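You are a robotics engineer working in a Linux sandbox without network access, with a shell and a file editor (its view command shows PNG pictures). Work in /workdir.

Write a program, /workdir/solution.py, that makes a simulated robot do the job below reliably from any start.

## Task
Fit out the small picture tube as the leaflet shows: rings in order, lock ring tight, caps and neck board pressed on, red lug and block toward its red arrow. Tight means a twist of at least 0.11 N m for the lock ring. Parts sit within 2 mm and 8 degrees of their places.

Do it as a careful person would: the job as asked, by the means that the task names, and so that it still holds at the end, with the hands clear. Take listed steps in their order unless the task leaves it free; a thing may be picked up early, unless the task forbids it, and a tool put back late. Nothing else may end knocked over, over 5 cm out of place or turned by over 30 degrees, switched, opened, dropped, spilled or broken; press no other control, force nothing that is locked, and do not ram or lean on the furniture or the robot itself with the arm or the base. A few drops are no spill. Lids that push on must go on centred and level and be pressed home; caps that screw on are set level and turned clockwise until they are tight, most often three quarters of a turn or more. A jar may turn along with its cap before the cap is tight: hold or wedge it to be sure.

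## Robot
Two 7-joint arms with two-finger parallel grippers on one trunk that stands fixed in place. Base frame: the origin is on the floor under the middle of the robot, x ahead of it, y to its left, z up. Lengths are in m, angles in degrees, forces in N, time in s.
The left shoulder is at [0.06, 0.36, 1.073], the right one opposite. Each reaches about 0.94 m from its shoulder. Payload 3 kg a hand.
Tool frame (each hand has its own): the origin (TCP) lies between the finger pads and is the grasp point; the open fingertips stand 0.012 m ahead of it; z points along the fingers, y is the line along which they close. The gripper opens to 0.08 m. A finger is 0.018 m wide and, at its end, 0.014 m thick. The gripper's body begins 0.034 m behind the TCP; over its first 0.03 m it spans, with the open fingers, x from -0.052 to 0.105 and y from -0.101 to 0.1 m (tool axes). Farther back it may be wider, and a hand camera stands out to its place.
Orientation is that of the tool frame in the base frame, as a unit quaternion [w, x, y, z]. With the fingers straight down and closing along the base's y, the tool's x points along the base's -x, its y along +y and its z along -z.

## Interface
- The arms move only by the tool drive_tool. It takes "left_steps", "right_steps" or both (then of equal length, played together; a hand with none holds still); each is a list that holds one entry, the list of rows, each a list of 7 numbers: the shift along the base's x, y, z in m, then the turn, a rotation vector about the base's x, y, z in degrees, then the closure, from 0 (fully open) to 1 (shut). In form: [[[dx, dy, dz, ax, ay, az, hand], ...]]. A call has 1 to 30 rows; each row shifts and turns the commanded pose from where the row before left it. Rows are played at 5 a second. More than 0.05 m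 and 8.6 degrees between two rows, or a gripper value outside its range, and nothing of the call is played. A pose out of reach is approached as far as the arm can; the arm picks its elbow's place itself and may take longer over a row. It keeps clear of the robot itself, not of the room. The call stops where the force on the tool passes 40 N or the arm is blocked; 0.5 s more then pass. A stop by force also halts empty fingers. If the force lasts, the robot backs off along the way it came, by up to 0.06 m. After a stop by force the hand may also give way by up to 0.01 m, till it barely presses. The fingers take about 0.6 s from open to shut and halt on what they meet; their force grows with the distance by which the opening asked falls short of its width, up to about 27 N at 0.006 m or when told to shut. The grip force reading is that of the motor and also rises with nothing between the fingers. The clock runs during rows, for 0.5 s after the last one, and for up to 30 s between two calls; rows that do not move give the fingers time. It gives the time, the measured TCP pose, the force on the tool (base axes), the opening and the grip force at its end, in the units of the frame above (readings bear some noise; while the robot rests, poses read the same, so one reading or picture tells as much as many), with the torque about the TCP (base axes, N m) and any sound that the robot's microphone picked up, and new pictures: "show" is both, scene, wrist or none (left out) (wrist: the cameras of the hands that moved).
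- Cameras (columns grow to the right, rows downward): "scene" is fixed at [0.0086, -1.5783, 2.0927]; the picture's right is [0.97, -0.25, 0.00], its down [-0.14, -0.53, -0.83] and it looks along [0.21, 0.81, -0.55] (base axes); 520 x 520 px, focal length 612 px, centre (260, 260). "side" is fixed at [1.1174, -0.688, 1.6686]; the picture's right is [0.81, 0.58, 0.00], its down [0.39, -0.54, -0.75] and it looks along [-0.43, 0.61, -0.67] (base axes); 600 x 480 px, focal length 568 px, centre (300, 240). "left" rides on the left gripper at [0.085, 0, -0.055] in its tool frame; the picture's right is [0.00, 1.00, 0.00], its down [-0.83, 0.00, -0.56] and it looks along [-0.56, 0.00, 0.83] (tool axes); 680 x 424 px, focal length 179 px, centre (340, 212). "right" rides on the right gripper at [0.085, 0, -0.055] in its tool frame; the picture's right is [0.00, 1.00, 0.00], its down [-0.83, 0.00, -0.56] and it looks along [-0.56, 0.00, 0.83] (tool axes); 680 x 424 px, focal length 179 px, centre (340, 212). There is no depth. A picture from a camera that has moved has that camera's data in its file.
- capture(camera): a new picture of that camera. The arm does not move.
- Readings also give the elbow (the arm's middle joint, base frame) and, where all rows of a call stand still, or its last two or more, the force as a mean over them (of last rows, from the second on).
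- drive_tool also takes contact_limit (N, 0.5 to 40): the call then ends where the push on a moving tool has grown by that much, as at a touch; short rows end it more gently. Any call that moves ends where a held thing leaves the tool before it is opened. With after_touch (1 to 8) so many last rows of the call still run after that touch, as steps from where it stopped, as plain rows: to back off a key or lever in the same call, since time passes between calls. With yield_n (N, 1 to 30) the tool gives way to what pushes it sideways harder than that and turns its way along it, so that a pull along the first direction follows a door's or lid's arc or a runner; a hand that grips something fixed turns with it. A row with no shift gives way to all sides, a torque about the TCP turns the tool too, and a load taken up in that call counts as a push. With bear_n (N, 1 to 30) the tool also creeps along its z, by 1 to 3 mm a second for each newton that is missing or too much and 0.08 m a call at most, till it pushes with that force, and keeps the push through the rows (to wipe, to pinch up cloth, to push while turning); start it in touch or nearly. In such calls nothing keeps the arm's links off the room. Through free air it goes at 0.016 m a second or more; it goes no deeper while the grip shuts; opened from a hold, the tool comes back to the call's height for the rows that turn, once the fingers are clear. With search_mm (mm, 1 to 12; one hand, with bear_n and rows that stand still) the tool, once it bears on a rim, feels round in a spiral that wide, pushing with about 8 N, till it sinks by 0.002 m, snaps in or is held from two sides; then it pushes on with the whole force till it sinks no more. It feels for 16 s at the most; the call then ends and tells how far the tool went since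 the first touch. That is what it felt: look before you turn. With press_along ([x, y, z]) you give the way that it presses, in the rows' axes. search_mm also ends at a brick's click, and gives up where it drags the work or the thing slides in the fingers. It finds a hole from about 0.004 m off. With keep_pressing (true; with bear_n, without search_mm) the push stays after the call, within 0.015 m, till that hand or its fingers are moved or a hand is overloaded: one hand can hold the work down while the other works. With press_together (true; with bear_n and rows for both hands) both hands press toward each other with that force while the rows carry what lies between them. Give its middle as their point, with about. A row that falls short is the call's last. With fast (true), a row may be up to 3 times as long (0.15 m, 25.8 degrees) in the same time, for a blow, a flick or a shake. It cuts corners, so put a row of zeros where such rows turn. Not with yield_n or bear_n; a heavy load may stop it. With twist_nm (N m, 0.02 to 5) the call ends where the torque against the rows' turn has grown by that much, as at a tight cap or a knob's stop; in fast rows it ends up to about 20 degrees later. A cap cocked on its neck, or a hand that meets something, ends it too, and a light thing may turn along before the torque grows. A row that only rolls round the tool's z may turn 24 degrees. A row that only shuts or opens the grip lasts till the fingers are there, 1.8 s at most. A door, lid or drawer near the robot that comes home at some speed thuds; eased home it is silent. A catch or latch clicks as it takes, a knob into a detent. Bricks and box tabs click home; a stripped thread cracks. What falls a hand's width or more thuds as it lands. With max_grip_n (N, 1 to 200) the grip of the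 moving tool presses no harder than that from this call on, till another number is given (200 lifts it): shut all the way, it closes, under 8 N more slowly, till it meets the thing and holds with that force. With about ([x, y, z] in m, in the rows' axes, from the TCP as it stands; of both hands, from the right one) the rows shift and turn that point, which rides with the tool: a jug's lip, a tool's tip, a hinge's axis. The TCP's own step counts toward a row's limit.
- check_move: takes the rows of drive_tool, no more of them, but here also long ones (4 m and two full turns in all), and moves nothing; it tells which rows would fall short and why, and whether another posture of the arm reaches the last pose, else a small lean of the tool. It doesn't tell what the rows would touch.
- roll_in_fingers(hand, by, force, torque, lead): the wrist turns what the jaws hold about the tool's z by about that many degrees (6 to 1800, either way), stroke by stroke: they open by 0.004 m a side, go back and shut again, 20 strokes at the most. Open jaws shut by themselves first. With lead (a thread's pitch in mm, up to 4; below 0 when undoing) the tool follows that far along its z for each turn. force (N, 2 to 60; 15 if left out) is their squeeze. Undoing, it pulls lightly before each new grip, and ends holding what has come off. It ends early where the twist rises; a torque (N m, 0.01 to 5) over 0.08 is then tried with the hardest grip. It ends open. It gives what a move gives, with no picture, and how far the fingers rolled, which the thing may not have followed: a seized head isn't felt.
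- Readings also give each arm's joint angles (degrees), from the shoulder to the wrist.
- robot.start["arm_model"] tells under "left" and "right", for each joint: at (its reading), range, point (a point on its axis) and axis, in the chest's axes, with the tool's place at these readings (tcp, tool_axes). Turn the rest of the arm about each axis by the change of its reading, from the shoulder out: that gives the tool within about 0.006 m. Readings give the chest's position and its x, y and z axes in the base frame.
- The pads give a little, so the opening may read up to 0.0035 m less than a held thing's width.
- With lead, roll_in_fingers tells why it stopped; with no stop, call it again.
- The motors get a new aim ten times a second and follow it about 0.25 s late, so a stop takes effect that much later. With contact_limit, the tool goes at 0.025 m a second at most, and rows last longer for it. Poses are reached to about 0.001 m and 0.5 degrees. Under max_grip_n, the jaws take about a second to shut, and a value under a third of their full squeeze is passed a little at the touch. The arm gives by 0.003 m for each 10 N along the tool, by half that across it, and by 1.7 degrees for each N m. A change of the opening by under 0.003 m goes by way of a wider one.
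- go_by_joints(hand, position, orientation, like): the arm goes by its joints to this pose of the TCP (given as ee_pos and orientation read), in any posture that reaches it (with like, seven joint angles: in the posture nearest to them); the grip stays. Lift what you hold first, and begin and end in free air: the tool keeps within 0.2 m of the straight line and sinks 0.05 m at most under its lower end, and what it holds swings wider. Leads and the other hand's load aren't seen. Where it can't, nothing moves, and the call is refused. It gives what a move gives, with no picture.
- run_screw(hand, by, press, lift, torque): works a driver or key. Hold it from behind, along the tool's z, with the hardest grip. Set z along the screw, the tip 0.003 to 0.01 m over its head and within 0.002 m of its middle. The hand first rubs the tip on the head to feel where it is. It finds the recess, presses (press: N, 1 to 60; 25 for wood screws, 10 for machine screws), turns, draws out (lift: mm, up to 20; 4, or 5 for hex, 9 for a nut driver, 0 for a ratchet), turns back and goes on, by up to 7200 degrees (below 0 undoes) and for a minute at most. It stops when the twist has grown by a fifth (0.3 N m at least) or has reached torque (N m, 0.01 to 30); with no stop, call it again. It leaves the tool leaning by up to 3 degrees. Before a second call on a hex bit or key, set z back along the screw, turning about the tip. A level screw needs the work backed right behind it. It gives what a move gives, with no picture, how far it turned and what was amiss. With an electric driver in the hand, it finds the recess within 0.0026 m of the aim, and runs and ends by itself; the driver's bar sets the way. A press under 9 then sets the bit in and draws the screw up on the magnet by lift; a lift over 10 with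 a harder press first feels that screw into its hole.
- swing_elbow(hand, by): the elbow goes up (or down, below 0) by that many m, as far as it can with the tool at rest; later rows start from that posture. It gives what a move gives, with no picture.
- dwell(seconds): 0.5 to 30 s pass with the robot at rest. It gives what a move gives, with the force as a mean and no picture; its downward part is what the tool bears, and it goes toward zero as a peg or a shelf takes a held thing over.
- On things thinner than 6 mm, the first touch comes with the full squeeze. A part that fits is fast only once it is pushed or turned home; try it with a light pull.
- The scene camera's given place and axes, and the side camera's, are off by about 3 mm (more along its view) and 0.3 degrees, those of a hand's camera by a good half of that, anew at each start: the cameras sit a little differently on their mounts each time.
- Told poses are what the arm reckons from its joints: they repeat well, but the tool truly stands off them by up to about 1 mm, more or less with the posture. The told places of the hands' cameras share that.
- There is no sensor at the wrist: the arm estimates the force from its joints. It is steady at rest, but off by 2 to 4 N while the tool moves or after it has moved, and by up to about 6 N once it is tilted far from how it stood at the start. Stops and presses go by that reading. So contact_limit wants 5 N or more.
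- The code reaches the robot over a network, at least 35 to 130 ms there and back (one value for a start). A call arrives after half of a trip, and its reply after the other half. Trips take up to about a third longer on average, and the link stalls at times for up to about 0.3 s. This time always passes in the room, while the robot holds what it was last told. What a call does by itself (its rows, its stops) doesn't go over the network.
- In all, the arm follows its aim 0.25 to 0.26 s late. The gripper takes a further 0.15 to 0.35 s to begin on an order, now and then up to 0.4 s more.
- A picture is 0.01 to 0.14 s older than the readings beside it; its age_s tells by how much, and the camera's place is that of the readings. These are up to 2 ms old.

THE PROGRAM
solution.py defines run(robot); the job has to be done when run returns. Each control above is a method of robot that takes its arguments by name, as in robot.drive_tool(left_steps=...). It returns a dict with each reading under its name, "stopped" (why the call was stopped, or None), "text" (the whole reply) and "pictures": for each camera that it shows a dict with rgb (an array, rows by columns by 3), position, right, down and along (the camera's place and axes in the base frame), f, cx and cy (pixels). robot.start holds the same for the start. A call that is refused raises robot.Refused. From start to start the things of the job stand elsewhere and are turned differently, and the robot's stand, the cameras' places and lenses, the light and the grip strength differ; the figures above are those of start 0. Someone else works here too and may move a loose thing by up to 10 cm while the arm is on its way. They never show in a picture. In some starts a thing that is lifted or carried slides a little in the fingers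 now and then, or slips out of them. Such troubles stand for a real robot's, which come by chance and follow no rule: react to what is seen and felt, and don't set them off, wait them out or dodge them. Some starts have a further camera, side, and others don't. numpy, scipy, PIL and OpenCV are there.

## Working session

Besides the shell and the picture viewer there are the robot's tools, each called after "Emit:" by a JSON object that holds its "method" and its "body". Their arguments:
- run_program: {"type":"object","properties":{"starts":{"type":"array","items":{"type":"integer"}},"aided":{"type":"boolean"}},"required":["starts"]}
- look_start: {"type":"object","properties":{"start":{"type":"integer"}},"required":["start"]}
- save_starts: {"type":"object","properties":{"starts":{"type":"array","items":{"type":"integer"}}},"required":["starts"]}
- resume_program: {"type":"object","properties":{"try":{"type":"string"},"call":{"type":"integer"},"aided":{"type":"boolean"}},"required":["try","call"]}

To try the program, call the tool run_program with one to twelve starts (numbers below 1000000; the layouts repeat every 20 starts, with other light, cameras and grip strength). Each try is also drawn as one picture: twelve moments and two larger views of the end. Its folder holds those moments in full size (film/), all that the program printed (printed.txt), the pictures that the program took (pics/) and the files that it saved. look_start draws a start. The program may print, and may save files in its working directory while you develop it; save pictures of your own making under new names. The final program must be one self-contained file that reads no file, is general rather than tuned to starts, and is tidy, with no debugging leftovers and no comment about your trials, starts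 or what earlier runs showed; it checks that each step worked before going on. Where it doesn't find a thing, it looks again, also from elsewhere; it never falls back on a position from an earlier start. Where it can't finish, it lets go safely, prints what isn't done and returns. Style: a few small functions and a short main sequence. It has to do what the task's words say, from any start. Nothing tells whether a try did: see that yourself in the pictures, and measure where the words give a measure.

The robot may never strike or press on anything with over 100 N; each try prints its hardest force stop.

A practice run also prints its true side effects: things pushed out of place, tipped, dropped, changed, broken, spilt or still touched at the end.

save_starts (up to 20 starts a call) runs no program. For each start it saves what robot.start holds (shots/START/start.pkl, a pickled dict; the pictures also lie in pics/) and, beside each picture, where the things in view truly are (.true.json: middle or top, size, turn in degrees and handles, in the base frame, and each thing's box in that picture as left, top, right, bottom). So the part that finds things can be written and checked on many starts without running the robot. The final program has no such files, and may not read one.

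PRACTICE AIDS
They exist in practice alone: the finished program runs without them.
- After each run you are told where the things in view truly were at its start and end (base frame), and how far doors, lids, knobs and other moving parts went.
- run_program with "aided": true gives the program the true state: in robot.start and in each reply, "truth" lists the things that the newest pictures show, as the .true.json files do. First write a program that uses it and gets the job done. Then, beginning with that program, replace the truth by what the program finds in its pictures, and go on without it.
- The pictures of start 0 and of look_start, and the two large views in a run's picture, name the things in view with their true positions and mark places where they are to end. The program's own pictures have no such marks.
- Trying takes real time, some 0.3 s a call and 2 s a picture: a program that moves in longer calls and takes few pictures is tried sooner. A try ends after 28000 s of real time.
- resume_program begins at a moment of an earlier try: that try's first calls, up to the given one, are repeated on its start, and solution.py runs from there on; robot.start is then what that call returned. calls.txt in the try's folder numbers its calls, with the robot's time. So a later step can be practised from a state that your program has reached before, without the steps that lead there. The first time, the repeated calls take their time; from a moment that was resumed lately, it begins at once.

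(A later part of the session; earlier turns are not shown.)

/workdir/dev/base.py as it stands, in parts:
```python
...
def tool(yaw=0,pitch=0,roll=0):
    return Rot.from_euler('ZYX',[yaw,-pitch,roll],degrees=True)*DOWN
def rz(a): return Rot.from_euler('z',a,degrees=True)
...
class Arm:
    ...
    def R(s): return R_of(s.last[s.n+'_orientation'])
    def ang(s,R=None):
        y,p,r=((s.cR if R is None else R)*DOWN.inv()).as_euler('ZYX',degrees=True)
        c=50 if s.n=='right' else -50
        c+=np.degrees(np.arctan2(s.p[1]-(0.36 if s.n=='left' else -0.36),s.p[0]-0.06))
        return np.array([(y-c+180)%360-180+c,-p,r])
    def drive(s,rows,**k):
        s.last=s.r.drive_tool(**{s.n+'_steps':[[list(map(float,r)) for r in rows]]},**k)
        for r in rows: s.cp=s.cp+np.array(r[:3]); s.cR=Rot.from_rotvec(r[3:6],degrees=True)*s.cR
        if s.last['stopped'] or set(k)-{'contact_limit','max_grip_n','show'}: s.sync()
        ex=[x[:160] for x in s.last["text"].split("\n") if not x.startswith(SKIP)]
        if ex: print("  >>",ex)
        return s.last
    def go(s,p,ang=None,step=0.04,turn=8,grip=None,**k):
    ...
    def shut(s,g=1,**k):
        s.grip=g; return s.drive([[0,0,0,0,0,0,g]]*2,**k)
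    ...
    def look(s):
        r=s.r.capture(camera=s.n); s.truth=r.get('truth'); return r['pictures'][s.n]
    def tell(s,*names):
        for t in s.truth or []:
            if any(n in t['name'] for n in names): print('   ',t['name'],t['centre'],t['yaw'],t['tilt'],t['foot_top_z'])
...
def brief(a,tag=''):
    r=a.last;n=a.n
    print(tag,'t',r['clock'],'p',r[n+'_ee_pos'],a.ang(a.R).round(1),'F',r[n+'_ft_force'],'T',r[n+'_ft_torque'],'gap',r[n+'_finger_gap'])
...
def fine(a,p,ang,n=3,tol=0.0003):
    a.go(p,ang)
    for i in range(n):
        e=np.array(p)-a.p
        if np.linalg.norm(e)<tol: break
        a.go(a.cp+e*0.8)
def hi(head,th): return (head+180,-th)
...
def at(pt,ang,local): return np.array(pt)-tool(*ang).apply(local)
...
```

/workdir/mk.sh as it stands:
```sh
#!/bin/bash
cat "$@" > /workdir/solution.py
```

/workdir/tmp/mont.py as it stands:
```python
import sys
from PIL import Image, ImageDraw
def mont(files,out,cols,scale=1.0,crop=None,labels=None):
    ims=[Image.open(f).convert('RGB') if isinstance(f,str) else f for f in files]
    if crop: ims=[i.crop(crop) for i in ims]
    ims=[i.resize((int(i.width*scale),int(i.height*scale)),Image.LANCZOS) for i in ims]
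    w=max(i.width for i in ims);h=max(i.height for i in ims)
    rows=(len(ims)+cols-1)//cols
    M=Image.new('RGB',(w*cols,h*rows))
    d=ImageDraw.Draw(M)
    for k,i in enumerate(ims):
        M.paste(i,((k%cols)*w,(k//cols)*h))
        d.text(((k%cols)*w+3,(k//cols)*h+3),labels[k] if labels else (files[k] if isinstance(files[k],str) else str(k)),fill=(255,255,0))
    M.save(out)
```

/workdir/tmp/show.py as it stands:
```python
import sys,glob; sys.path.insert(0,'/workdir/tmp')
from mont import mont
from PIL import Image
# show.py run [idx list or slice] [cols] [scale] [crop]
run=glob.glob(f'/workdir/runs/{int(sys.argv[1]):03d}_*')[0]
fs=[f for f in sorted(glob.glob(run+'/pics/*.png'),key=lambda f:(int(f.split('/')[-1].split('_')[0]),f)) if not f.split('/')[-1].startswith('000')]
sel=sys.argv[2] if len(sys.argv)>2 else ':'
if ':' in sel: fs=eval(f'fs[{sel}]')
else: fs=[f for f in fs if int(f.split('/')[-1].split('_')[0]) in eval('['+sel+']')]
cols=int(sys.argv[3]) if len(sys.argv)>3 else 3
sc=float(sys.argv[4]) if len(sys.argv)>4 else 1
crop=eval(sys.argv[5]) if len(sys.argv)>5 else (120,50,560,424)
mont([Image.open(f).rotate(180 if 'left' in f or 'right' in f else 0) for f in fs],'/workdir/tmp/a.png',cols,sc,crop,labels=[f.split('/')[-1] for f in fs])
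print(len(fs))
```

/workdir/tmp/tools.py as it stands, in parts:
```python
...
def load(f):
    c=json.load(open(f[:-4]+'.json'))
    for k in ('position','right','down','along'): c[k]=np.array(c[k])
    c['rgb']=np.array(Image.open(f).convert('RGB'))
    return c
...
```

View /workdir/start0/pics/000_scene.png

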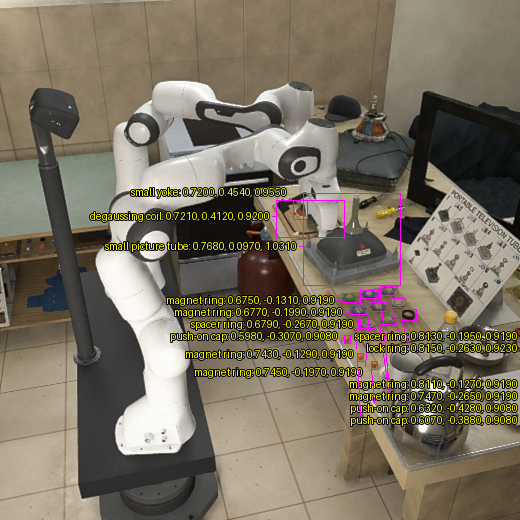

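View /workdir/start0/pics/000_left.png

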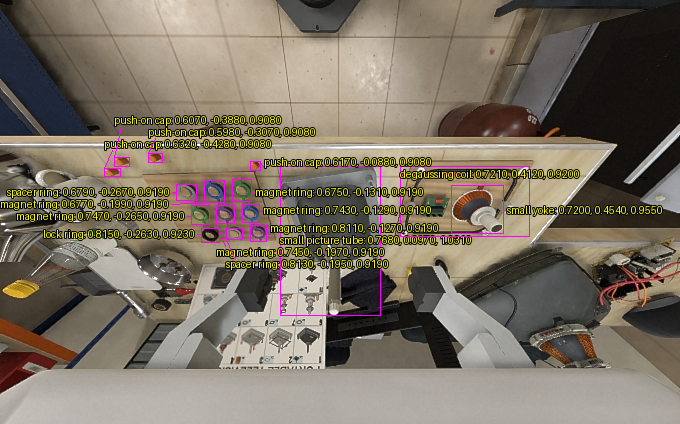

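```bash
cd /workdir; ls runs/004_start2/pics | head -80; python3 tmp/show.py 4 ":" 4 0.8; cat dev/e5.py dev/e6.py dev/e7.py dev/e8.py
```

```text
000_left.json
000_left.png
000_right.json
000_right.png
000_scene.json
000_scene.png
000_side.json
000_side.png
005_left.json
005_left.png
007_left.json
007_left.png
009_left.json
009_left.png
012_left.json
012_left.png
014_left.json
014_left.png
016_left.json
016_left.png
019_left.json
019_left.png
021_left.json
021_left.png
026_left.json
026_left.png
028_left.json
028_left.png
030_left.json
030_left.png
033_left.json
033_left.png
035_left.json
035_left.png
039_right.json
039_right.png
041_right.json
041_right.png
043_right.json
043_right.png
046_right.json
046_right.png
17
def run(robot):
    a=Arm(robot,'right'); l=Arm(robot,'left')
    T=np.array([0.538,0.134,0])
    for i in range(9):
        l.up(0.03); l.still(); brief(l)
        if i in (0,3,8): l.look(); l.tell('yoke')
    g=hiL(-17,45)
    fine(l,T+[0,0,1.258],g); l.look()
    l.up(-0.08,step=0.01,contact_limit=8);l.look()
    l.up(-0.072,step=0.01,contact_limit=8); brief(l,'down')
    ramp(l,10,0.001,15); l.look(); l.tell('yoke')
    l.up(0.004); brief(l,'unload')
    for i in range(3):
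        l.go(l.cp,l.ang()+[5,0,0]); l.still(); brief(l,'turn')
    l.look(); l.tell('yoke','tube')
    l.go(l.cp,l.ang()-[15,0,0])
    for i in range(4):
        l.up(0.002); l.still(); brief(l,'pull')
    l.look(); l.tell('yoke','tube')
    l.up(-0.008); l.shut(0.2); l.up(0.12); l.look(); l.tell('yoke','tube')
    l.go([0.45,0.45,1.25])
    post=T+rz(-85).apply([0.119,-0.095,0])
    a.go(post+[0,0,1.05],(0,0),grip=0.5)
    fine(a,post+[0,0,0.9855],(0,0)); a.shut()
    for i in range(4):
        a.up(0.0015); a.still(); brief(a,'pull')
    a.look(); a.tell('cap')
    a.up(-0.006)
    ramp(a,10,0.002,30); a.look(); a.tell('cap')
    a.go(post+[0,0,0.9855])
    for i in range(6):
        a.up(0.0015); a.still(); brief(a,'pull')
    a.look(); a.tell('cap')
    a.up(-0.009); a.shut(0.5); a.up(0.1);a.look(); a.tell('cap')
def run(robot):
    a=Arm(robot,'right'); l=Arm(robot,'left')
    T=np.array([0.5375,0.134,0])
    a.go([0.42,-0.1,1.15],(0,0)); a.go([0.42,-0.1,1.15],hi(30,40))
    view(l,[0.538,0.134,1.11],0.24,-60,50)
    order=[(0.53,-0.153),(0.598,-0.085),(0.462,-0.221),(0.462,-0.085),(0.53,-0.221),(0.598,-0.153),(0.53,-0.085),(0.462,-0.153)]
    loc=[-0.002,0,0.008]
    for i,xy in enumerate(order):
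        g=hi(30,40)
        P=at([*xy,0.9195],g,loc)
        a.go(P+[0,0,0.1],g,grip=0.33); a.go(P+[0,0,0.01],g)
        fine(a,P,g,1); a.shut(); brief(a,'ring'); a.up(0.02,step=0.01)
        if i in (0,2): a.look()
        a.up(0.25)
        g=hi(50,40)
        fine(a,at(T+[0,0,1.175],g,loc),g)
        if i in (0,2): a.look()
        a.up(-0.05,step=0.01,contact_limit=7); fine(a,at(T+[0,0,1.122],g,loc),g)
        if i in (0,2): a.look()
        a.up(-0.016,step=0.003,contact_limit=7); brief(a,'down')
        a.shut(0.33)
        a.up(0.09)
        if i in (0,2,7): a.look(); l.look()
        a.go([xy[0],xy[1],1.2],hi(30,40))
    l.tell('ring','yoke')
    g=hi(30,45); loc=[-0.004,0,0.008]
    P=at([0.598,-0.221,0.926],g,loc)
    a.go(P+[0,0,0.1],g,grip=0.33); a.go(P+[0,0,0.01],g)
    fine(a,P,g,1); a.shut(); brief(a,'lock'); a.up(0.02,step=0.01); a.look(); a.up(0.25)
    g=hi(50,45)
    fine(a,at(T+[0,0,1.18],g,loc),g); a.look()
    a.up(-0.05,step=0.01,contact_limit=7); fine(a,at(T+[0,0,1.129],g,loc),g)
    ramp(a,16,0.0015,8); a.look(); l.look(); l.tell('lock','yoke')
def run(robot):
    a=Arm(robot,'right'); l=Arm(robot,'left')
    T=np.array([0.5375,0.1345,0]); loc=np.array([-0.004,0,0.008])
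    l.go([0.42,0.42,1.2],(-60,30))
    def arc(h0,h1,z0,z1,th=45,**k):
        n=int(np.ceil(abs(h1-h0)/6)); rows=[]; p=a.cp; R=a.cR
        for i in range(1,n+1):
            g=hi(h0+(h1-h0)*i/n,th); q=at(T+[0,0,z0+(z1-z0)*i/n],g,loc); S=tool(*g)
            rows.append(list(q-p)+list((S*R.inv()).as_rotvec(degrees=True))+[a.grip]); p=q;R=S
        return a.drive(rows,**k)
    def ringz(): return (a.p+a.R.apply(loc))[2]
    z=ringz()
    h=50
    for s in range(12):
        for j in range(3):
            z=ringz()
            arc(h,h-30,z-0.0015,z-0.0018); h-=30; a.still(3)
            brief(a,'s%d z %.4f'%(s,ringz()))
        a.look(); a.tell('lock','yoke')
        z=ringz()
        a.go(at(T+[0,0,z],hi(h,45),loc)); a.shut(0.3)
        arc(h,50,z+0.001,z+0.001); h=50
        fine(a,at(T+[0,0,z+0.0002],hi(h,45),loc),hi(h,45),1)
        a.shut(1)
def run(robot):
    a=Arm(robot,'right'); l=Arm(robot,'left')
    print(robot.start['right_joint angles'],robot.start['right_elbow'])
    T=np.array([0.535,0.134,0]); loc=np.array([-0.004,0,0.008])
    def arc(h0,h1,z0,z1,th=45,**k):
        n=int(np.ceil(abs(h1-h0)/6)); rows=[]; p=a.cp; R=a.cR
        for i in range(1,n+1):
            g=hi(h0+(h1-h0)*i/n,th); q=at(T+[0,0,z0+(z1-z0)*i/n],g,loc); S=tool(*g)
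            rows.append(list(q-p)+list((S*R.inv()).as_rotvec(degrees=True))+[a.grip]); p=q;R=S
        return a.drive(rows,**k)
    def ringz(): return (a.p+a.R.apply(loc))[2]
    a.shut(0.3)
    h=a.ang()[0]-180; print(h)
    arc(h,100,1.113,1.113); h=100
    for s in range(3):
        fine(a,at(T+[0,0,1.1125],hi(h,45),loc),hi(h,45),1)
        a.shut(1); a.still(); brief(a,'shut')
        z=1.1125-0.008
        a.up(-0.008)
        for j in range(6):
            arc(h,h-15,z,z); h-=15; a.still(3)
            brief(a,'s%d z %.4f'%(s,ringz())); 
            if j%2: a.look(); a.tell('lock','yoke')
        print(a.last['right_joint angles'])
        a.up(0.008); a.shut(0.3)
        arc(h,100,1.113,1.113); h=100
```

View /workdir/tmp/a.png

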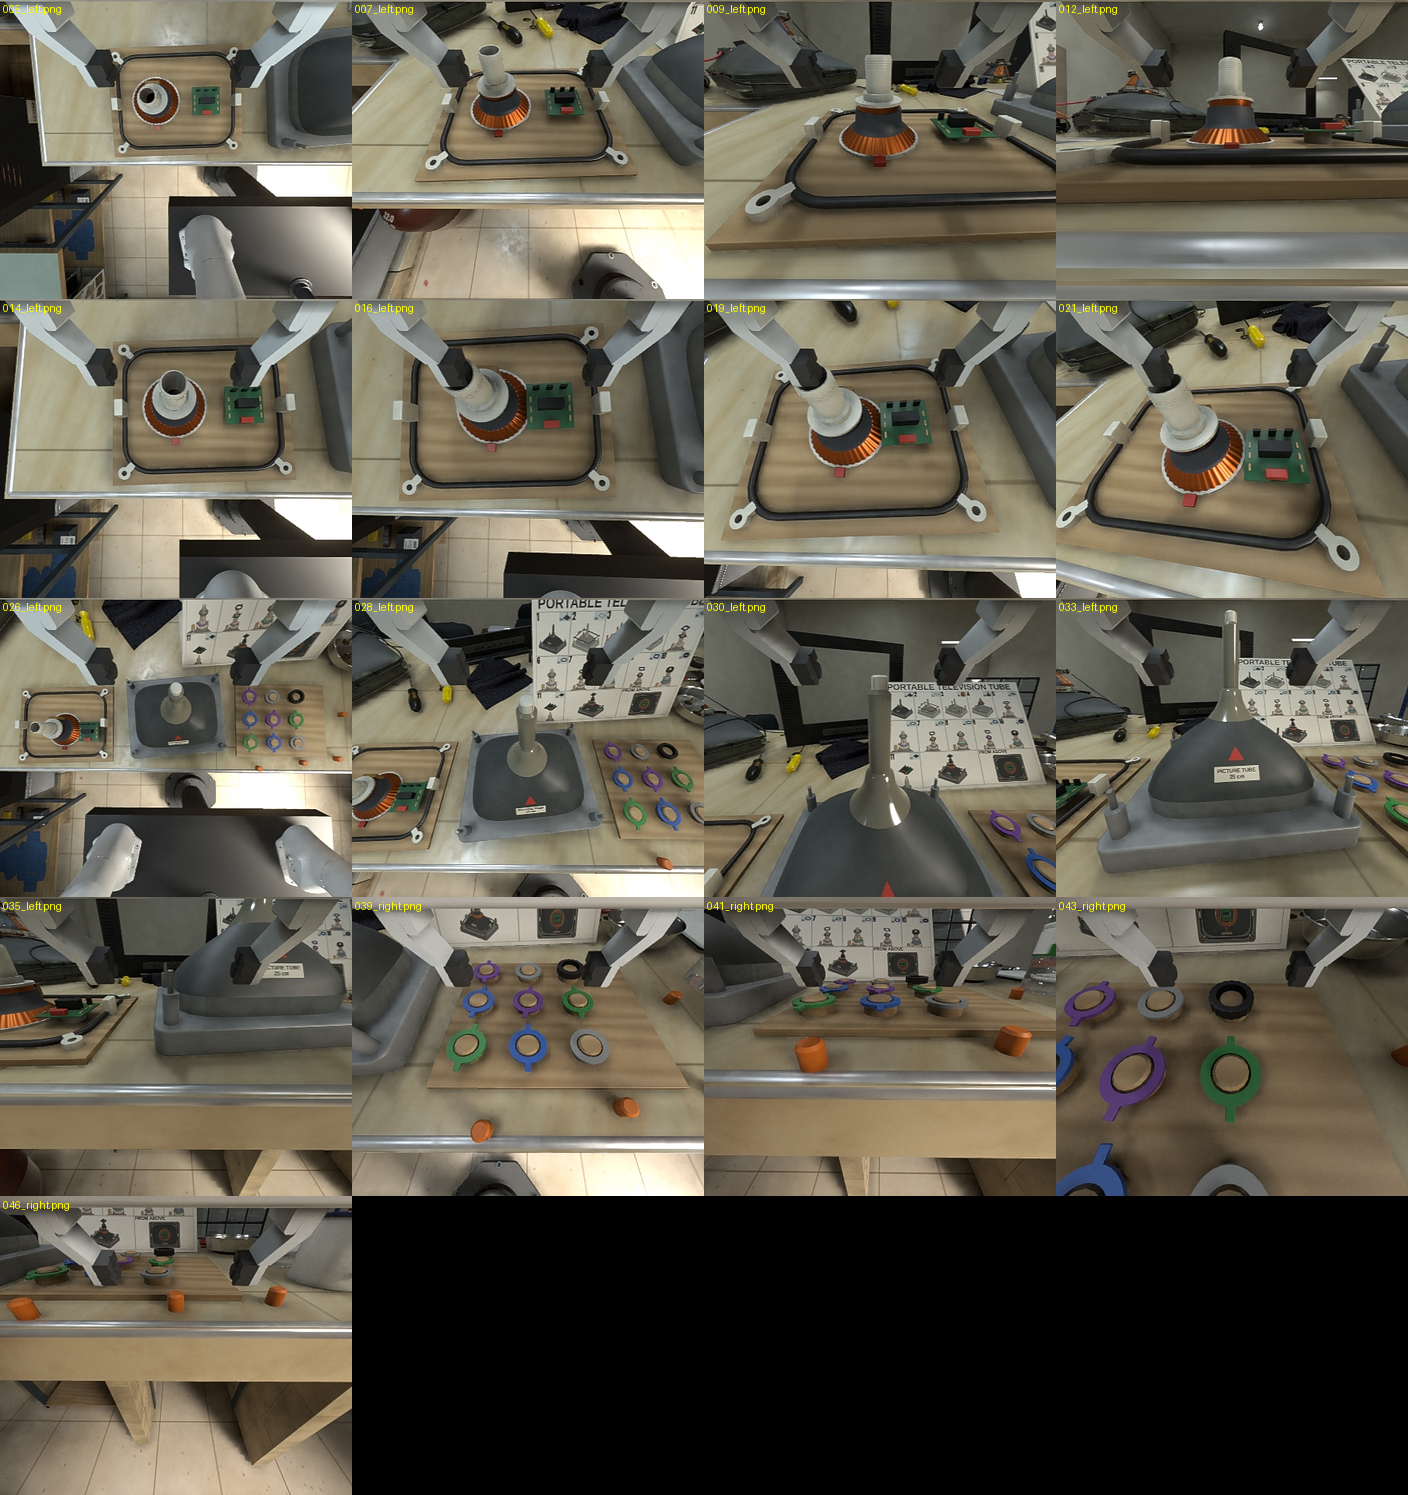

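```bash
cd /workdir; ls runs/011_start2 runs/011_start2/film; cat runs/011_start2/printed.txt | cut -c1-220 | head -70; tail -5 runs/011_start2/calls.txt | cut -c1-300; tail -8 runs/010_start2/printed.txt | cut -c1-220; cat runs/008_start2/printed.txt | head -12 | cut -c1-220
```

```text
runs/011_start2:
calls.txt
film
film.png
pics
printed.txt
solution.py

runs/011_start2/film:
00_479s.png
01_505s.png
02_532s.png
03_561s.png
04_590s.png
05_623s.png
06_623s.png
07_656s.png
08_692s.png
09_729s.png
10_768s.png
11_781s.png
[152.9, -83.5, -78.8, 105.0, -67.5, 56.0, -198.2] [0.3749, -0.4301, 1.1249]
94.23701558759603
  >> ['right hand out of reach, approached as far as the arm can: row 2 (row 2: joint 2, 7 at its end (1 is at the shoulder); short by 0.001 m and 8.0 degrees)']
  >> ['right hand out of reach, approached as far as the arm can: row 1 (row 1: joint 2, 7 at its end (1 is at the shoulder); short by 0.001 m and 8.0 degrees)']
shut t 702.9 p [0.5354, 0.1315, 1.1213] [-73.9 -44.8  -0.6] F [0.2, -1.1, 0.9] T [-0.3, -0.32, -0.21] gap 0.0408
s0 z 1.1124 t 706.0 p [0.5349, 0.131, 1.1209] [271.8 -45.5   0.1] F [6.1, 3.2, 12.4] T [-0.2, -0.24, -0.16] gap 0.0408
s0 z 1.1126 t 708.5 p [0.5342, 0.131, 1.1211] [256.7 -45.2  -0.1] F [6.6, 2.0, 13.2] T [-0.13, -0.31, -0.19] gap 0.0408
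    small yoke [0.53, 0.134, 1.069] -93.0 0 [1.021, 1.117]
    lock ring [0.534, 0.134, 1.109] -56.0 0 [1.103, 1.115]
s0 z 1.1123 t 711.0 p [0.5337, 0.1311, 1.1208] [242.  -45.4   0.1] F [7.6, 0.2, 14.6] T [-0.12, -0.1, -0.23] gap 0.0408
s0 z 1.1125 t 713.3 p [0.5332, 0.1315, 1.121] [226.9 -45.2  -0.1] F [7.9, -0.6, 14.5] T [-0.29, -0.4, -0.26] gap 0.0408
    small yoke [0.53, 0.134, 1.069] -97.0 0 [1.022, 1.117]
    lock ring [0.534, 0.134, 1.109] -86.0 0 [1.104, 1.115]
s0 z 1.1127 t 715.7 p [0.5329, 0.1321, 1.1212] [211.7 -45.2  -0.3] F [7.8, -1.2, 15.8] T [-0.18, -0.4, -0.19] gap 0.0408
s0 z 1.1125 t 718.0 p [0.5326, 0.1327, 1.121] [196.9 -45.   -0.3] F [6.6, -0.1, 17.2] T [-0.18, -0.3, -0.32] gap 0.0408
    small yoke [0.53, 0.137, 1.069] -125.0 0 [1.021, 1.117]
    lock ring [0.534, 0.134, 1.109] -116.0 0 [1.103, 1.115]
[157.5, -52.7, -85.7, 110.5, -98.5, 68.9, -98.2]
  >> ['right hand out of reach, approached as far as the arm can: row 1 (row 1: joint 2, 7 at its end (1 is at the shoulder); short by 0.001 m and 8.0 degrees)']
  >> ['right hand out of reach, approached as far as the arm can: row 1 (row 1: joint 2, 7 at its end (1 is at the shoulder); short by 0.001 m and 8.0 degrees)']
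shut t 730.2 p [0.5352, 0.1312, 1.1223] [-73.9 -44.3  -1. ] F [-0.6, -1.8, 0.6] T [-0.09, -0.49, -0.26] gap 0.0405
s1 z 1.1135 t 733.3 p [0.5345, 0.1305, 1.122] [272.1 -45.1  -0.6] F [7.2, 0.8, 15.7] T [-0.05, -0.28, -0.11] gap 0.0405
s1 z 1.1137 t 735.7 p [0.5338, 0.1305, 1.1222] [257.  -45.2  -0.4] F [6.6, 0.2, 14.8] T [-0.17, -0.32, -0.2] gap 0.0405
    small yoke [0.532, 0.138, 1.069] -154.0 0 [1.021, 1.117]
    lock ring [0.534, 0.134, 1.109] -146.0 0 [1.103, 1.115]
s1 z 1.1137 t 738.1 p [0.533, 0.1306, 1.1222] [241.8 -45.4  -0.4] F [7.9, 0.7, 16.5] T [-0.14, -0.48, -0.18] gap 0.0405
s1 z 1.1136 t 740.4 p [0.5324, 0.1309, 1.1221] [227.  -45.2  -0.4] F [8.1, -0.8, 16.9] T [-0.18, -0.32, -0.3] gap 0.0405
    small yoke [0.534, 0.139, 1.069] 177.0 0 [1.021, 1.117]
    lock ring [0.534, 0.134, 1.109] -176.0 0 [1.103, 1.115]
s1 z 1.1137 t 742.9 p [0.5319, 0.1317, 1.1222] [212.  -45.2  -0.5] F [7.7, -0.9, 18.5] T [-0.26, -0.33, -0.09] gap 0.0405
s1 z 1.1141 t 745.2 p [0.5313, 0.1324, 1.1226] [196.7 -45.2  -0.7] F [8.7, -1.6, 18.4] T [-0.02, -0.26, -0.16] gap 0.0405
    small yoke [0.537, 0.138, 1.069] 148.0 0 [1.021, 1.117]
    lock ring [0.534, 0.134, 1.109] 154.0 0 [1.103, 1.115]
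[157.1, -52.4, -85.5, 110.8, -98.3, 68.5, -98.0]
  >> ['right hand out of reach, approached as far as the arm can: row 1 (row 1: joint 1, 2, 7 at its end (1 is at the shoulder); short by 0.001 m and 8.0 degrees)']
  >> ['right hand out of reach, approached as far as the arm can: row 1 (row 1: joint 1, 2, 7 at its end (1 is at the shoulder); short by 0.001 m and 8.0 degrees)']
shut t 759.2 p [0.534, 0.1309, 1.1224] [-73.4 -44.3  -0.8] F [1.8, 1.6, 0.6] T [-0.14, -0.18, -0.25] gap 0.0408
s2 z 1.1136 t 762.3 p [0.5334, 0.1307, 1.1221] [272.2 -45.   -0.6] F [8.9, 2.3, 10.7] T [0.0, -0.27, -0.3] gap 0.0408
s2 z 1.1136 t 764.6 p [0.5326, 0.1307, 1.1221] [257.1 -45.1  -0.5] F [9.7, 3.6, 11.6] T [-0.23, -0.24, -0.1] gap 0.0408
    small yoke [0.537, 0.136, 1.069] 118.0 0 [1.021, 1.117]
    lock ring [0.533, 0.133, 1.109] 123.0 0 [1.103, 1.115]
s2 z 1.1134 t 767.1 p [0.532, 0.131, 1.1219] [242.3 -45.   -0.4] F [9.9, 1.2, 11.9] T [-0.2, -0.36, -0.12] gap 0.0408
s2 z 1.1134 t 769.4 p [0.5315, 0.1311, 1.1219] [227.  -44.8  -0.5] F [10.0, 2.1, 13.0] T [-0.28, -0.15, -0.17] gap 0.0408
    small yoke [0.538, 0.133, 1.069] 88.0 0 [1.021, 1.117]
    lock ring [0.532, 0.133, 1.109] 93.0 0 [1.103, 1.115]
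s2 z 1.1134 t 771.9 p [0.531, 0.1315, 1.1219] [211.8 -45.   -0.7] F [10.0, 0.8, 13.0] T [-0.16, -0.29, -0.3] gap 0.0408
s2 z 1.1138 t 774.2 p [0.5306, 0.1322, 1.1223] [196.7 -44.8  -0.8] F [10.5, -0.1, 14.8] T [-0.24, -0.32, -0.13] gap 0.0408
    small yoke [0.537, 0.131, 1.069] 58.0 0 [1.021, 1.117]
    lock ring [0.532, 0.133, 1.109] 63.0 0 [1.103, 1.115]
[157.1, -52.2, -85.5, 110.8, -97.7, 68.4, -98.1]
632 774.2 s drive_tool
633 774.3 s capture
634 775.1 s drive_tool
635 776.9 s drive_tool
636 780.6 s drive_tool
s10 z 1.1064 t 667.6 p [0.5339, 0.1331, 1.1149] [183.8 -45.4  -0.6] F [2.6, -0.2, 25.6] T [-0.46, -0.18, -0.23] gap 0.042
    small yoke [0.53, 0.134, 1.069] -93.0 0 [1.021, 1.117]
    lock ring [0.535, 0.134, 1.11] 64.0 0 [1.104, 1.116]
s11 z 1.1041 t 680.1 p [0.5348, 0.1314, 1.1125] [244.3 -45.9  -0.4] F [4.0, 5.9, 23.8] T [-0.09, -0.18, -0.34] gap 0.042
s11 z 1.1037 t 682.9 p [0.534, 0.132, 1.1121] [214.3 -45.7  -0.5] F [2.7, 0.7, 24.1] T [-0.19, -0.24, -0.22] gap 0.042
s11 z 1.1037 t 685.6 p [0.5336, 0.133, 1.1122] [184.1 -45.5  -0.7] F [3.1, -1.0, 25.4] T [-0.29, -0.08, -0.19] gap 0.042
    small yoke [0.53, 0.134, 1.069] -93.0 0 [1.021, 1.117]
    lock ring [0.535, 0.134, 1.109] -26.0 0 [1.104, 1.115]
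 t 110.2 p [0.5142, 0.5038, 1.0173] [-199.8  -45.1   -0. ] F [1.9, 0.5, -3.8] T [-0.07, -0.1, 0.16] gap 0.027
    small yoke [0.509, 0.503, 0.985] -88.0 0 [0.937, 1.032]
 t 112.4 p [0.5139, 0.5042, 1.0478] [-199.8  -45.1   -0. ] F [2.5, 1.5, -3.1] T [-0.13, -0.17, -0.1] gap 0.027
 t 114.5 p [0.5141, 0.5045, 1.0779] [-199.8  -45.1   -0. ] F [0.9, 0.0, -3.5] T [-0.02, -0.2, 0.1] gap 0.027
 t 116.7 p [0.5148, 0.5043, 1.107] [-199.8  -45.1   -0. ] F [2.3, -0.3, -3.1] T [0.27, -0.13, 0.06] gap 0.027
    small yoke [0.509, 0.504, 1.075] -88.0 0 [1.027, 1.122]
 t 118.9 p [0.5143, 0.5042, 1.1376] [-199.8  -45.1   -0. ] F [1.4, 0.8, -2.9] T [-0.05, -0.19, 0.03] gap 0.027
 t 121.0 p [0.5144, 0.5044, 1.1673] [-199.8  -45.1   -0. ] F [1.6, -1.4, -3.6] T [0.02, -0.19, 0.13] gap 0.027
 t 123.2 p [0.5147, 0.5046, 1.1976] [-199.8  -45.1   -0. ] F [2.8, 1.0, -3.9] T [-0.12, -0.23, 0.14] gap 0.027
 t 125.3 p [0.5147, 0.5042, 1.2279] [-199.8  -45.1   -0. ] F [1.9, 1.1, -4.2] T [-0.13, -0.21, -0.07] gap 0.027
 t 127.4 p [0.5144, 0.5037, 1.2577] [-199.8  -45.1   -0. ] F [1.7, -0.3, -4.1] T [0.16, -0.24, 0.1] gap 0.027
    small yoke [0.509, 0.503, 1.225] -88.0 0 [1.177, 1.273]
```

```bash
cd /workdir; python3 -c "
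import pickle
s=pickle.load(open('shots/2/start.pkl','rb'))
print(s.keys())
import pprint
pprint.pprint(s['arm_model'],width=200)
print(s['text'])
"
```

```text
dict_keys(['stopped', 'text', 'clock', 'left_ee_pos', 'left_orientation', 'left_ft_force', 'left_ft_torque', 'left_finger_gap', 'left_gripper_force', 'left_joint angles', 'left_elbow', 'right_ee_pos', 'right_orientation', 'right_ft_force', 'right_ft_torque', 'right_finger_gap', 'right_gripper_force', 'right_joint angles', 'right_elbow', 'chest position', 'chest axes', 'pictures', 'arm_model'])
{'left': {'at': [24.42, 1.88, 5.18, 90.39, -0.09, 87.72, 29.54],
          'axis': [[0.0, 0.0, -1.0], [0.4135, 0.9105, 0.0], [-0.0299, 0.0136, -0.9995], [0.494, 0.8695, -0.003], [-0.8687, 0.4937, 0.0395], [0.494, 0.8695, -0.0015], [0.0006, 0.0014, 1.0]],
          'point': [[0.06, 0.36, 0.0], [0.06, 0.36, 0.0], [0.0694, 0.3557, 0.3158], [0.1411, 0.315, 0.3131], [0.4777, 0.124, 0.3804], [0.4777, 0.124, 0.3804], [0.5541, 0.0804, 0.2734]],
          'range': [[-164.0, 164.0], [-99.0, 99.0], [-164.0, 164.0], [6.0, 174.0], [-164.0, 164.0], [-33.0, 179.0], [-209.0, 119.0]],
          'slides': [False, False, False, False, False, False, False],
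          'tcp': [0.5541, 0.0802, 0.1734],
          'tool_axes': [[-1.0, 0.0011, 0.0006], [0.0011, 1.0, -0.0014], [-0.0006, -0.0014, -1.0]]},
 'right': {'at': [0.52, -21.13, -1.29, 121.57, -0.43, 79.58, -0.45],
           'axis': [[0.0, 0.0, 1.0], [-0.0091, 1.0, 0.0], [-0.3605, -0.0033, 0.9327], [0.0118, 0.9999, 0.0081], [0.9834, -0.0102, -0.1811], [0.0105, 0.9999, 0.0007], [-0.0002, 0.0007, -1.0]],
           'point': [[0.06, -0.36, 0.0], [0.06, -0.36, 0.0], [-0.0539, -0.361, 0.2947], [0.023, -0.3622, 0.3245], [0.4156, -0.3669, 0.3361], [0.4156, -0.3669, 0.3361], [0.5035, -0.3678, 0.229]],
           'range': [[-164.0, 164.0], [-99.0, 99.0], [-164.0, 164.0], [6.0, 174.0], [-164.0, 164.0], [-33.0, 179.0], [-209.0, 119.0]],
           'slides': [False, False, False, False, False, False, False],
           'tcp': [0.5035, -0.3677, 0.129],
           'tool_axes': [[-1.0, 0.0026, 0.0002], [0.0026, 1.0, 0.0007], [-0.0002, 0.0007, -1.0]]}}
clock: 0.0
left_ee_pos: [0.554, 0.0803, 1.2464]
left_orientation: [0.0, 0.001, 1.0, -0.001]
left_ft_force: [0.0, 0.0, 0.0]
left_ft_torque: [0.0, 0.0, 0.0]
left_finger_gap: 0.0801
left_gripper_force: 0.1
left_joint angles: [24.4, 1.9, 5.2, 90.4, -0.1, 87.7, 29.5]
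left_elbow: [0.141, 0.3151, 1.386]
right_ee_pos: [0.5035, -0.3678, 1.202]
right_orientation: [0.0, 0.002, 1.0, 0.0]
right_ft_force: [0.0, 0.0, 0.0]
right_ft_torque: [0.0, 0.0, 0.0]
right_finger_gap: 0.0801
right_gripper_force: 0.0
right_joint angles: [0.5, -21.1, -1.3, 121.6, -0.4, 79.6, -0.4]
right_elbow: [0.023, -0.3619, 1.397]
chest position: [-0.0001, 0.0001, 1.0731]
chest axes: [[1.0, 0.0, 0.0], [0.0, 1.0, 0.0], [0.0, 0.0, 1.0]]
```

```bash
cd /workdir; cat > dev/e9.py <<'EOF'
def run(robot):
    a=Arm(robot,'right'); l=Arm(robot,'left')
    T=np.array([0.5345,0.134,0]); loc=np.array([-0.004,0,0.008])
    def arc(h0,h1,z0,z1,th=45,**k):
        n=int(np.ceil(abs(h1-h0)/6)); rows=[]; p=a.cp; R=a.cR
        for i in range(1,n+1):
            g=hi(h0+(h1-h0)*i/n,th); q=at(T+[0,0,z0+(z1-z0)*i/n],g,loc); S=tool(*g)
            rows.append(list(q-p)+list((S*R.inv()).as_rotvec(degrees=True))+[a.grip]); p=q;R=S
        return a.drive(rows,**k)
    def yaw(n): return [t['yaw'] for t in a.truth if n in t['name']][0]
    def rd(tag):
        r=robot.dwell(seconds=1.0); a.look()
        print(tag,'t',r['clock'],'LF',r['left_ft_force'],'LT',r['left_ft_torque'],'RF',r['right_ft_force'],'RT',r['right_ft_torque'],'yoke',yaw('yoke'),'lock',yaw('lock'),'rel',(yaw('lock')-yaw('yoke')+180)%360-180,[x for x in r['text'].split('\n') if 'heard' in x])
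    Z=1.1125
    a.shut(0.3); h=a.ang()[0]-180
    arc(h,92,Z,Z); h=92
    fine(a,at(T+[0,0,Z],hi(h,45),loc),hi(h,45),1); a.shut(1); rd('grip')
    for i in range(3):
        arc(h,h-28,Z,Z); h-=28; rd('free')
    a.shut(0.3); arc(h,85,Z,Z); h=85
    lug=yaw('yoke')-90
    d=rz(lug).apply([1,0,0]); head=(lug+180+180)%360-180
    print('lug',lug,head)
    l.go(T+d*0.16+[0,0,1.15],(head,55),grip=0.72)
    l.go(T+d*0.09+[0,0,1.045],(head,55),contact_limit=8); l.look()
    l.go(T+d*0.067+[0,0,1.030],(head,55),contact_limit=6); l.look()
    l.shut(1); brief(l,'lug'); l.look()
    fine(a,at(T+[0,0,Z],hi(h,45),loc),hi(h,45),1); a.shut(1); rd('base'); rd('base'); rd('base')
    for s in range(3):
        for i in range(6):
            r=arc(h,h-10,Z,Z); h-=10; rd('turn')
        l.look()
        a.shut(0.3); rd('open'); arc(h,85,Z,Z); h=85
        fine(a,at(T+[0,0,Z],hi(h,45),loc),hi(h,45),1); a.shut(1); rd('shut')
    l.tell('tube','ring','yoke')
EOF
./mk.sh dev/base.py dev/e9.py
```

```text
(no output)
```

Emit:
{"method": "resume_program", "body": {"try": "010_start2", "call": 562, "aided": true}}

```text
start 2: the program ran to its end; ended at 818 s after 118 calls; force stops 0; side effects: pt yoke is still touched; pt lock is still touched; picture: runs/012_start2/film.png
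truly, at the start (base frame, m): small picture tube middle [0.538, 0.134, 1.031], turned -85.0 degrees; degaussing coil middle [0.512, 0.463, 0.92], turned -88.0 degrees; small yoke middle [0.509, 0.505, 0.955], turned -88.0 degrees; magnet ring middle [0.53, -0.153, 0.919], turned -9.0 degrees; magnet ring middle [0.598, -0.085, 0.919], turned 0.0 degrees; spacer ring middle [0.462, -0.221, 0.919], turned -90.0 degrees; magnet ring middle [0.462, -0.085, 0.919], turned -9.0 degrees; magnet ring middle [0.53, -0.221, 0.919], turned 0.0 degrees; spacer ring middle [0.598, -0.153, 0.919], turned -90.0 degrees; magnet ring middle [0.53, -0.085, 0.919], turned -9.0 degrees; magnet ring middle [0.462, -0.153, 0.919], turned 0.0 degrees; push-on cap middle [0.403, -0.245, 0.908], turned -169.0 degrees; push-on cap middle [0.549, -0.372, 0.908], turned 142.0 degrees; push-on cap middle [0.415, -0.349, 0.908], turned -163.0 degrees; push-on cap middle [0.385, -0.113, 0.908], turned 41.0 degrees; lock ring middle [0.598, -0.221, 0.923], turned -90.0 degrees
truly, at the end (base frame, m): small picture tube middle [0.531, 0.128, 1.031], turned -86.0 degrees; degaussing coil middle [0.531, 0.128, 0.972], turned -87.0 degrees; small yoke middle [0.528, 0.131, 1.069], turned -131.0 degrees; magnet ring middle [0.532, 0.128, 1.081], turned -34.0 degrees; magnet ring middle [0.531, 0.128, 1.084], turned -17.0 degrees; spacer ring middle [0.532, 0.128, 1.087], turned -109.0 degrees; magnet ring middle [0.532, 0.128, 1.09], turned -27.0 degrees; magnet ring middle [0.531, 0.128, 1.093], turned -8.0 degrees; spacer ring middle [0.532, 0.128, 1.096], turned -104.0 degrees; magnet ring middle [0.532, 0.128, 1.099], turned -18.0 degrees; magnet ring middle [0.531, 0.128, 1.102], turned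 -12.0 degrees; push-on cap middle [0.444, 0.004, 0.978], turned -167.0 degrees; push-on cap middle [0.549, -0.372, 0.908], turned 142.0 degrees; push-on cap middle [0.415, -0.349, 0.908], turned -163.0 degrees; push-on cap middle [0.385, -0.113, 0.908], turned 41.0 degrees; lock ring middle [0.532, 0.128, 1.109], turned -152.0 degrees
yoke -134.0 lock -151.0 rel -17.0 []
turn t 772.8 LF [5.8, 3.3, 1.4] LT [-0.01, -0.56, -0.27] RF [1.7, 0.8, 1.8] RT [0.58, -0.31, 0.42] yoke -138.0 lock -155.0 rel -17.0 []
turn t 775.4 LF [6.9, 6.3, 1.1] LT [-0.02, -0.55, -0.29] RF [-0.3, -4.2, 3.5] RT [0.76, -0.75, 0.83] yoke -141.0 lock -159.0 rel -18.0 []
turn t 778.8 LF [0.3, 5.6, 1.5] LT [-0.03, -0.31, -0.29] RF [-2.3, -9.8, 3.3] RT [1.29, -1.38, 0.35] yoke -138.0 lock -157.0 rel -19.0 []
open t 781.9 LF [-4.4, 0.8, 2.6] LT [-0.02, -0.26, -0.36] RF [-4.6, -1.4, 0.0] RT [0.01, -0.36, -0.11] yoke -135.0 lock -154.0 rel -19.0 []
shut t 789.5 LF [-1.4, -1.8, 2.8] LT [-0.08, -0.18, -0.23] RF [-6.3, 3.5, 3.6] RT [-0.18, -0.12, -0.21] yoke -131.0 lock -150.0 rel -19.0 []
turn t 792.1 LF [4.4, 2.3, 1.5] LT [0.13, -0.27, -0.18] RF [-0.8, 6.0, 3.9] RT [-0.36, -0.34, 0.17] yoke -134.0 lock -154.0 rel -20.0 []
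turn t 794.7 LF [5.1, 2.4, 0.8] LT [0.01, -0.42, -0.35] RF [-0.7, 3.5, 3.7] RT [-0.15, -0.2, 0.31] yoke -136.0 lock -156.0 rel -20.0 []
turn t 798.0 LF [1.7, 1.9, 1.5] LT [0.21, -0.43, -0.37] RF [1.8, 1.9, 2.1] RT [0.58, -0.53, 0.2] yoke -135.0 lock -155.0 rel -20.0 []
turn t 800.6 LF [4.4, 5.2, 0.8] LT [-0.09, -0.26, -0.27] RF [1.8, -1.4, 3.1] RT [0.6, -0.74, 0.28] yoke -138.0 lock -158.0 rel -20.0 []
turn t 803.2 LF [1.1, 5.0, 0.2] LT [-0.05, -0.4, -0.12] RF [1.6, -4.0, 6.6] RT [0.61, -1.4, 0.0] yoke -138.0 lock -159.0 rel -21.0 []
turn t 806.3 LF [-3.1, 3.4, 0.4] LT [0.05, -0.25, -0.18] RF [8.2, -2.6, 19.1] RT [-0.25, -0.7, -0.05] yoke -137.0 lock -158.0 rel -21.0 []
open t 809.9 LF [-4.4, 1.3, 1.0] LT [-0.03, -0.24, -0.43] RF [-1.9, 2.7, 0.3] RT [-0.27, -0.22, -0.29] yoke -135.0 lock -157.0 rel -22.0 []
shut t 817.5 LF [-0.9, -1.4, 2.1] LT [-0.18, -0.36, -0.49] RF [-5.6, 4.2, -0.1] RT [-0.13, -0.22, -0.15] yoke -131.0 lock -152.0 rel -21.0 []
    small picture tube [0.526, 0.127, 1.031] -87.0 0 [0.9, 1.162]
    small yoke [0.523, 0.13, 1.069] -137.0 0 [1.021, 1.117]
    magnet ring [0.526, 0.127, 1.081] -40.0 0 [1.08, 1.083]
    magnet ring [0.526, 0.127, 1.084] -22.0 0 [1.083, 1.086]
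    spacer ring [0.526, 0.127, 1.087] -114.0 0 [1.086, 1.089]
    magnet ring [0.526, 0.127, 1.09] -33.0 0 [1.089, 1.092]
    magnet ring [0.526, 0.127, 1.093] -14.0 0 [1.092, 1.095]
    spacer ring [0.526, 0.127, 1.096] -110.0 0 [1.095, 1.098]
    magnet ring [0.526, 0.127, 1.099] -23.0 0 [1.097, 1.101]
    magnet ring [0.526, 0.127, 1.102] -18.0 0 [1.1, 1.104]
    lock ring [0.526, 0.127, 1.109] -158.0 0 [1.103, 1.115]
```

```bash
cd /workdir; cat runs/012_start2/printed.txt | cut -c1-220 | head -50; python3 tmp/show.py 12 "2:12" 4 0.8
```

```text
grip t 702.1 LF [1.5, 0.7, 0.0] LT [0.01, -0.19, -0.05] RF [-0.2, -1.4, 0.0] RT [-0.23, -0.33, -0.2] yoke -92.0 lock -26.0 rel 66.0 []
free t 705.3 LF [0.5, 0.6, -0.8] LT [-0.11, -0.18, 0.04] RF [0.9, -0.7, 1.7] RT [-0.35, -0.23, -0.26] yoke -94.0 lock -53.0 rel 41.0 []
free t 708.6 LF [-0.1, -0.1, -1.3] LT [-0.13, -0.24, 0.03] RF [2.6, 1.1, 1.1] RT [-0.04, -0.11, -0.23] yoke -102.0 lock -81.0 rel 21.0 []
free t 711.8 LF [0.7, 1.9, -0.8] LT [-0.36, -0.25, 0.15] RF [2.2, 1.7, 0.9] RT [0.0, -0.29, -0.16] yoke -126.0 lock -109.0 rel 17.0 []
lug -216.0 -36.0
lug t 726.9 p [0.4808, 0.1736, 1.0306] [-36.3  54.9   0.3] F [0.6, 0.9, -2.1] T [-0.11, -0.32, -0.09] gap 0.0114
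base t 732.1 LF [0.6, 1.3, -2.4] LT [-0.24, -0.4, -0.04] RF [-2.6, -0.5, 0.3] RT [-0.02, -0.41, -0.17] yoke -126.0 lock -109.0 rel 17.0 []
base t 733.8 LF [0.7, 1.0, -2.4] LT [-0.24, -0.38, -0.02] RF [-2.2, -0.5, 0.5] RT [-0.04, -0.4, -0.13] yoke -126.0 lock -109.0 rel 17.0 []
base t 735.4 LF [0.4, 0.9, -2.1] LT [-0.21, -0.36, 0.04] RF [-2.6, -0.5, 0.3] RT [-0.02, -0.44, -0.16] yoke -126.0 lock -109.0 rel 17.0 []
turn t 738.0 LF [1.8, 1.1, -0.8] LT [-0.07, -0.4, 0.11] RF [1.5, 2.0, 0.7] RT [-0.27, -0.34, -0.16] yoke -126.0 lock -119.0 rel 7.0 []
turn t 740.6 LF [4.9, 2.2, -0.7] LT [0.18, -0.26, 0.06] RF [1.9, 0.0, 0.7] RT [-0.15, -0.27, -0.11] yoke -128.0 lock -128.0 rel 0.0 []
turn t 743.2 LF [6.1, 5.7, -1.1] LT [-0.01, -0.26, 0.0] RF [0.7, -1.9, 1.7] RT [-0.35, -0.17, 0.19] yoke -130.0 lock -138.0 rel -8.0 []
turn t 746.0 LF [7.5, 8.6, -0.4] LT [-0.12, -0.27, -0.28] RF [0.7, -2.7, 0.7] RT [-0.06, -0.2, 0.43] yoke -133.0 lock -144.0 rel -11.0 []
turn t 748.6 LF [5.0, 8.1, -0.7] LT [-0.14, -0.42, -0.23] RF [3.1, -0.2, 1.1] RT [-0.26, -0.18, 0.41] yoke -133.0 lock -146.0 rel -13.0 []
turn t 751.2 LF [2.3, 5.1, -0.1] LT [-0.09, -0.31, -0.35] RF [7.8, 1.5, 1.6] RT [-0.27, -0.23, 0.09] yoke -132.0 lock -146.0 rel -14.0 []
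open t 754.7 LF [-0.5, 1.9, 0.7] LT [-0.07, -0.2, -0.25] RF [-1.3, 1.2, 0.7] RT [-0.23, -0.1, -0.21] yoke -130.0 lock -144.0 rel -14.0 []
shut t 762.3 LF [-1.3, 1.5, 0.9] LT [-0.01, -0.31, -0.27] RF [-4.0, 2.7, 0.3] RT [-0.3, -0.21, -0.26] yoke -130.0 lock -143.0 rel -13.0 []
turn t 764.9 LF [5.3, 3.6, 1.1] LT [-0.06, -0.43, -0.32] RF [-1.4, 4.2, 2.2] RT [-0.31, -0.15, 0.38] yoke -133.0 lock -147.0 rel -14.0 []
turn t 767.5 LF [9.4, 6.8, 1.1] LT [-0.03, -0.39, -0.29] RF [-4.7, -0.4, 0.8] RT [-0.09, -0.11, 0.59] yoke -137.0 lock -153.0 rel -16.0 []
turn t 770.1 LF [4.6, 2.2, 0.8] LT [-0.09, -0.33, -0.27] RF [1.1, 4.7, 1.7] RT [-0.26, -0.1, 0.33] yoke -134.0 lock -151.0 rel -17.0 []
turn t 772.8 LF [5.8, 3.3, 1.4] LT [-0.01, -0.56, -0.27] RF [1.7, 0.8, 1.8] RT [0.58, -0.31, 0.42] yoke -138.0 lock -155.0 rel -17.0 []
turn t 775.4 LF [6.9, 6.3, 1.1] LT [-0.02, -0.55, -0.29] RF [-0.3, -4.2, 3.5] RT [0.76, -0.75, 0.83] yoke -141.0 lock -159.0 rel -18.0 []
turn t 778.8 LF [0.3, 5.6, 1.5] LT [-0.03, -0.31, -0.29] RF [-2.3, -9.8, 3.3] RT [1.29, -1.38, 0.35] yoke -138.0 lock -157.0 rel -19.0 []
open t 781.9 LF [-4.4, 0.8, 2.6] LT [-0.02, -0.26, -0.36] RF [-4.6, -1.4, 0.0] RT [0.01, -0.36, -0.11] yoke -135.0 lock -154.0 rel -19.0 []
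shut t 789.5 LF [-1.4, -1.8, 2.8] LT [-0.08, -0.18, -0.23] RF [-6.3, 3.5, 3.6] RT [-0.18, -0.12, -0.21] yoke -131.0 lock -150.0 rel -19.0 []
turn t 792.1 LF [4.4, 2.3, 1.5] LT [0.13, -0.27, -0.18] RF [-0.8, 6.0, 3.9] RT [-0.36, -0.34, 0.17] yoke -134.0 lock -154.0 rel -20.0 []
turn t 794.7 LF [5.1, 2.4, 0.8] LT [0.01, -0.42, -0.35] RF [-0.7, 3.5, 3.7] RT [-0.15, -0.2, 0.31] yoke -136.0 lock -156.0 rel -20.0 []
turn t 798.0 LF [1.7, 1.9, 1.5] LT [0.21, -0.43, -0.37] RF [1.8, 1.9, 2.1] RT [0.58, -0.53, 0.2] yoke -135.0 lock -155.0 rel -20.0 []
turn t 800.6 LF [4.4, 5.2, 0.8] LT [-0.09, -0.26, -0.27] RF [1.8, -1.4, 3.1] RT [0.6, -0.74, 0.28] yoke -138.0 lock -158.0 rel -20.0 []
turn t 803.2 LF [1.1, 5.0, 0.2] LT [-0.05, -0.4, -0.12] RF [1.6, -4.0, 6.6] RT [0.61, -1.4, 0.0] yoke -138.0 lock -159.0 rel -21.0 []
turn t 806.3 LF [-3.1, 3.4, 0.4] LT [0.05, -0.25, -0.18] RF [8.2, -2.6, 19.1] RT [-0.25, -0.7, -0.05] yoke -137.0 lock -158.0 rel -21.0 []
open t 809.9 LF [-4.4, 1.3, 1.0] LT [-0.03, -0.24, -0.43] RF [-1.9, 2.7, 0.3] RT [-0.27, -0.22, -0.29] yoke -135.0 lock -157.0 rel -22.0 []
shut t 817.5 LF [-0.9, -1.4, 2.1] LT [-0.18, -0.36, -0.49] RF [-5.6, 4.2, -0.1] RT [-0.13, -0.22, -0.15] yoke -131.0 lock -152.0 rel -21.0 []
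    small picture tube [0.526, 0.127, 1.031] -87.0 0 [0.9, 1.162]
    small yoke [0.523, 0.13, 1.069] -137.0 0 [1.021, 1.117]
    magnet ring [0.526, 0.127, 1.081] -40.0 0 [1.08, 1.083]
    magnet ring [0.526, 0.127, 1.084] -22.0 0 [1.083, 1.086]
    spacer ring [0.526, 0.127, 1.087] -114.0 0 [1.086, 1.089]
    magnet ring [0.526, 0.127, 1.09] -33.0 0 [1.089, 1.092]
    magnet ring [0.526, 0.127, 1.093] -14.0 0 [1.092, 1.095]
    spacer ring [0.526, 0.127, 1.096] -110.0 0 [1.095, 1.098]
    magnet ring [0.526, 0.127, 1.099] -23.0 0 [1.097, 1.101]
    magnet ring [0.526, 0.127, 1.102] -18.0 0 [1.1, 1.104]
    lock ring [0.526, 0.127, 1.109] -158.0 0 [1.103, 1.115]
10
```

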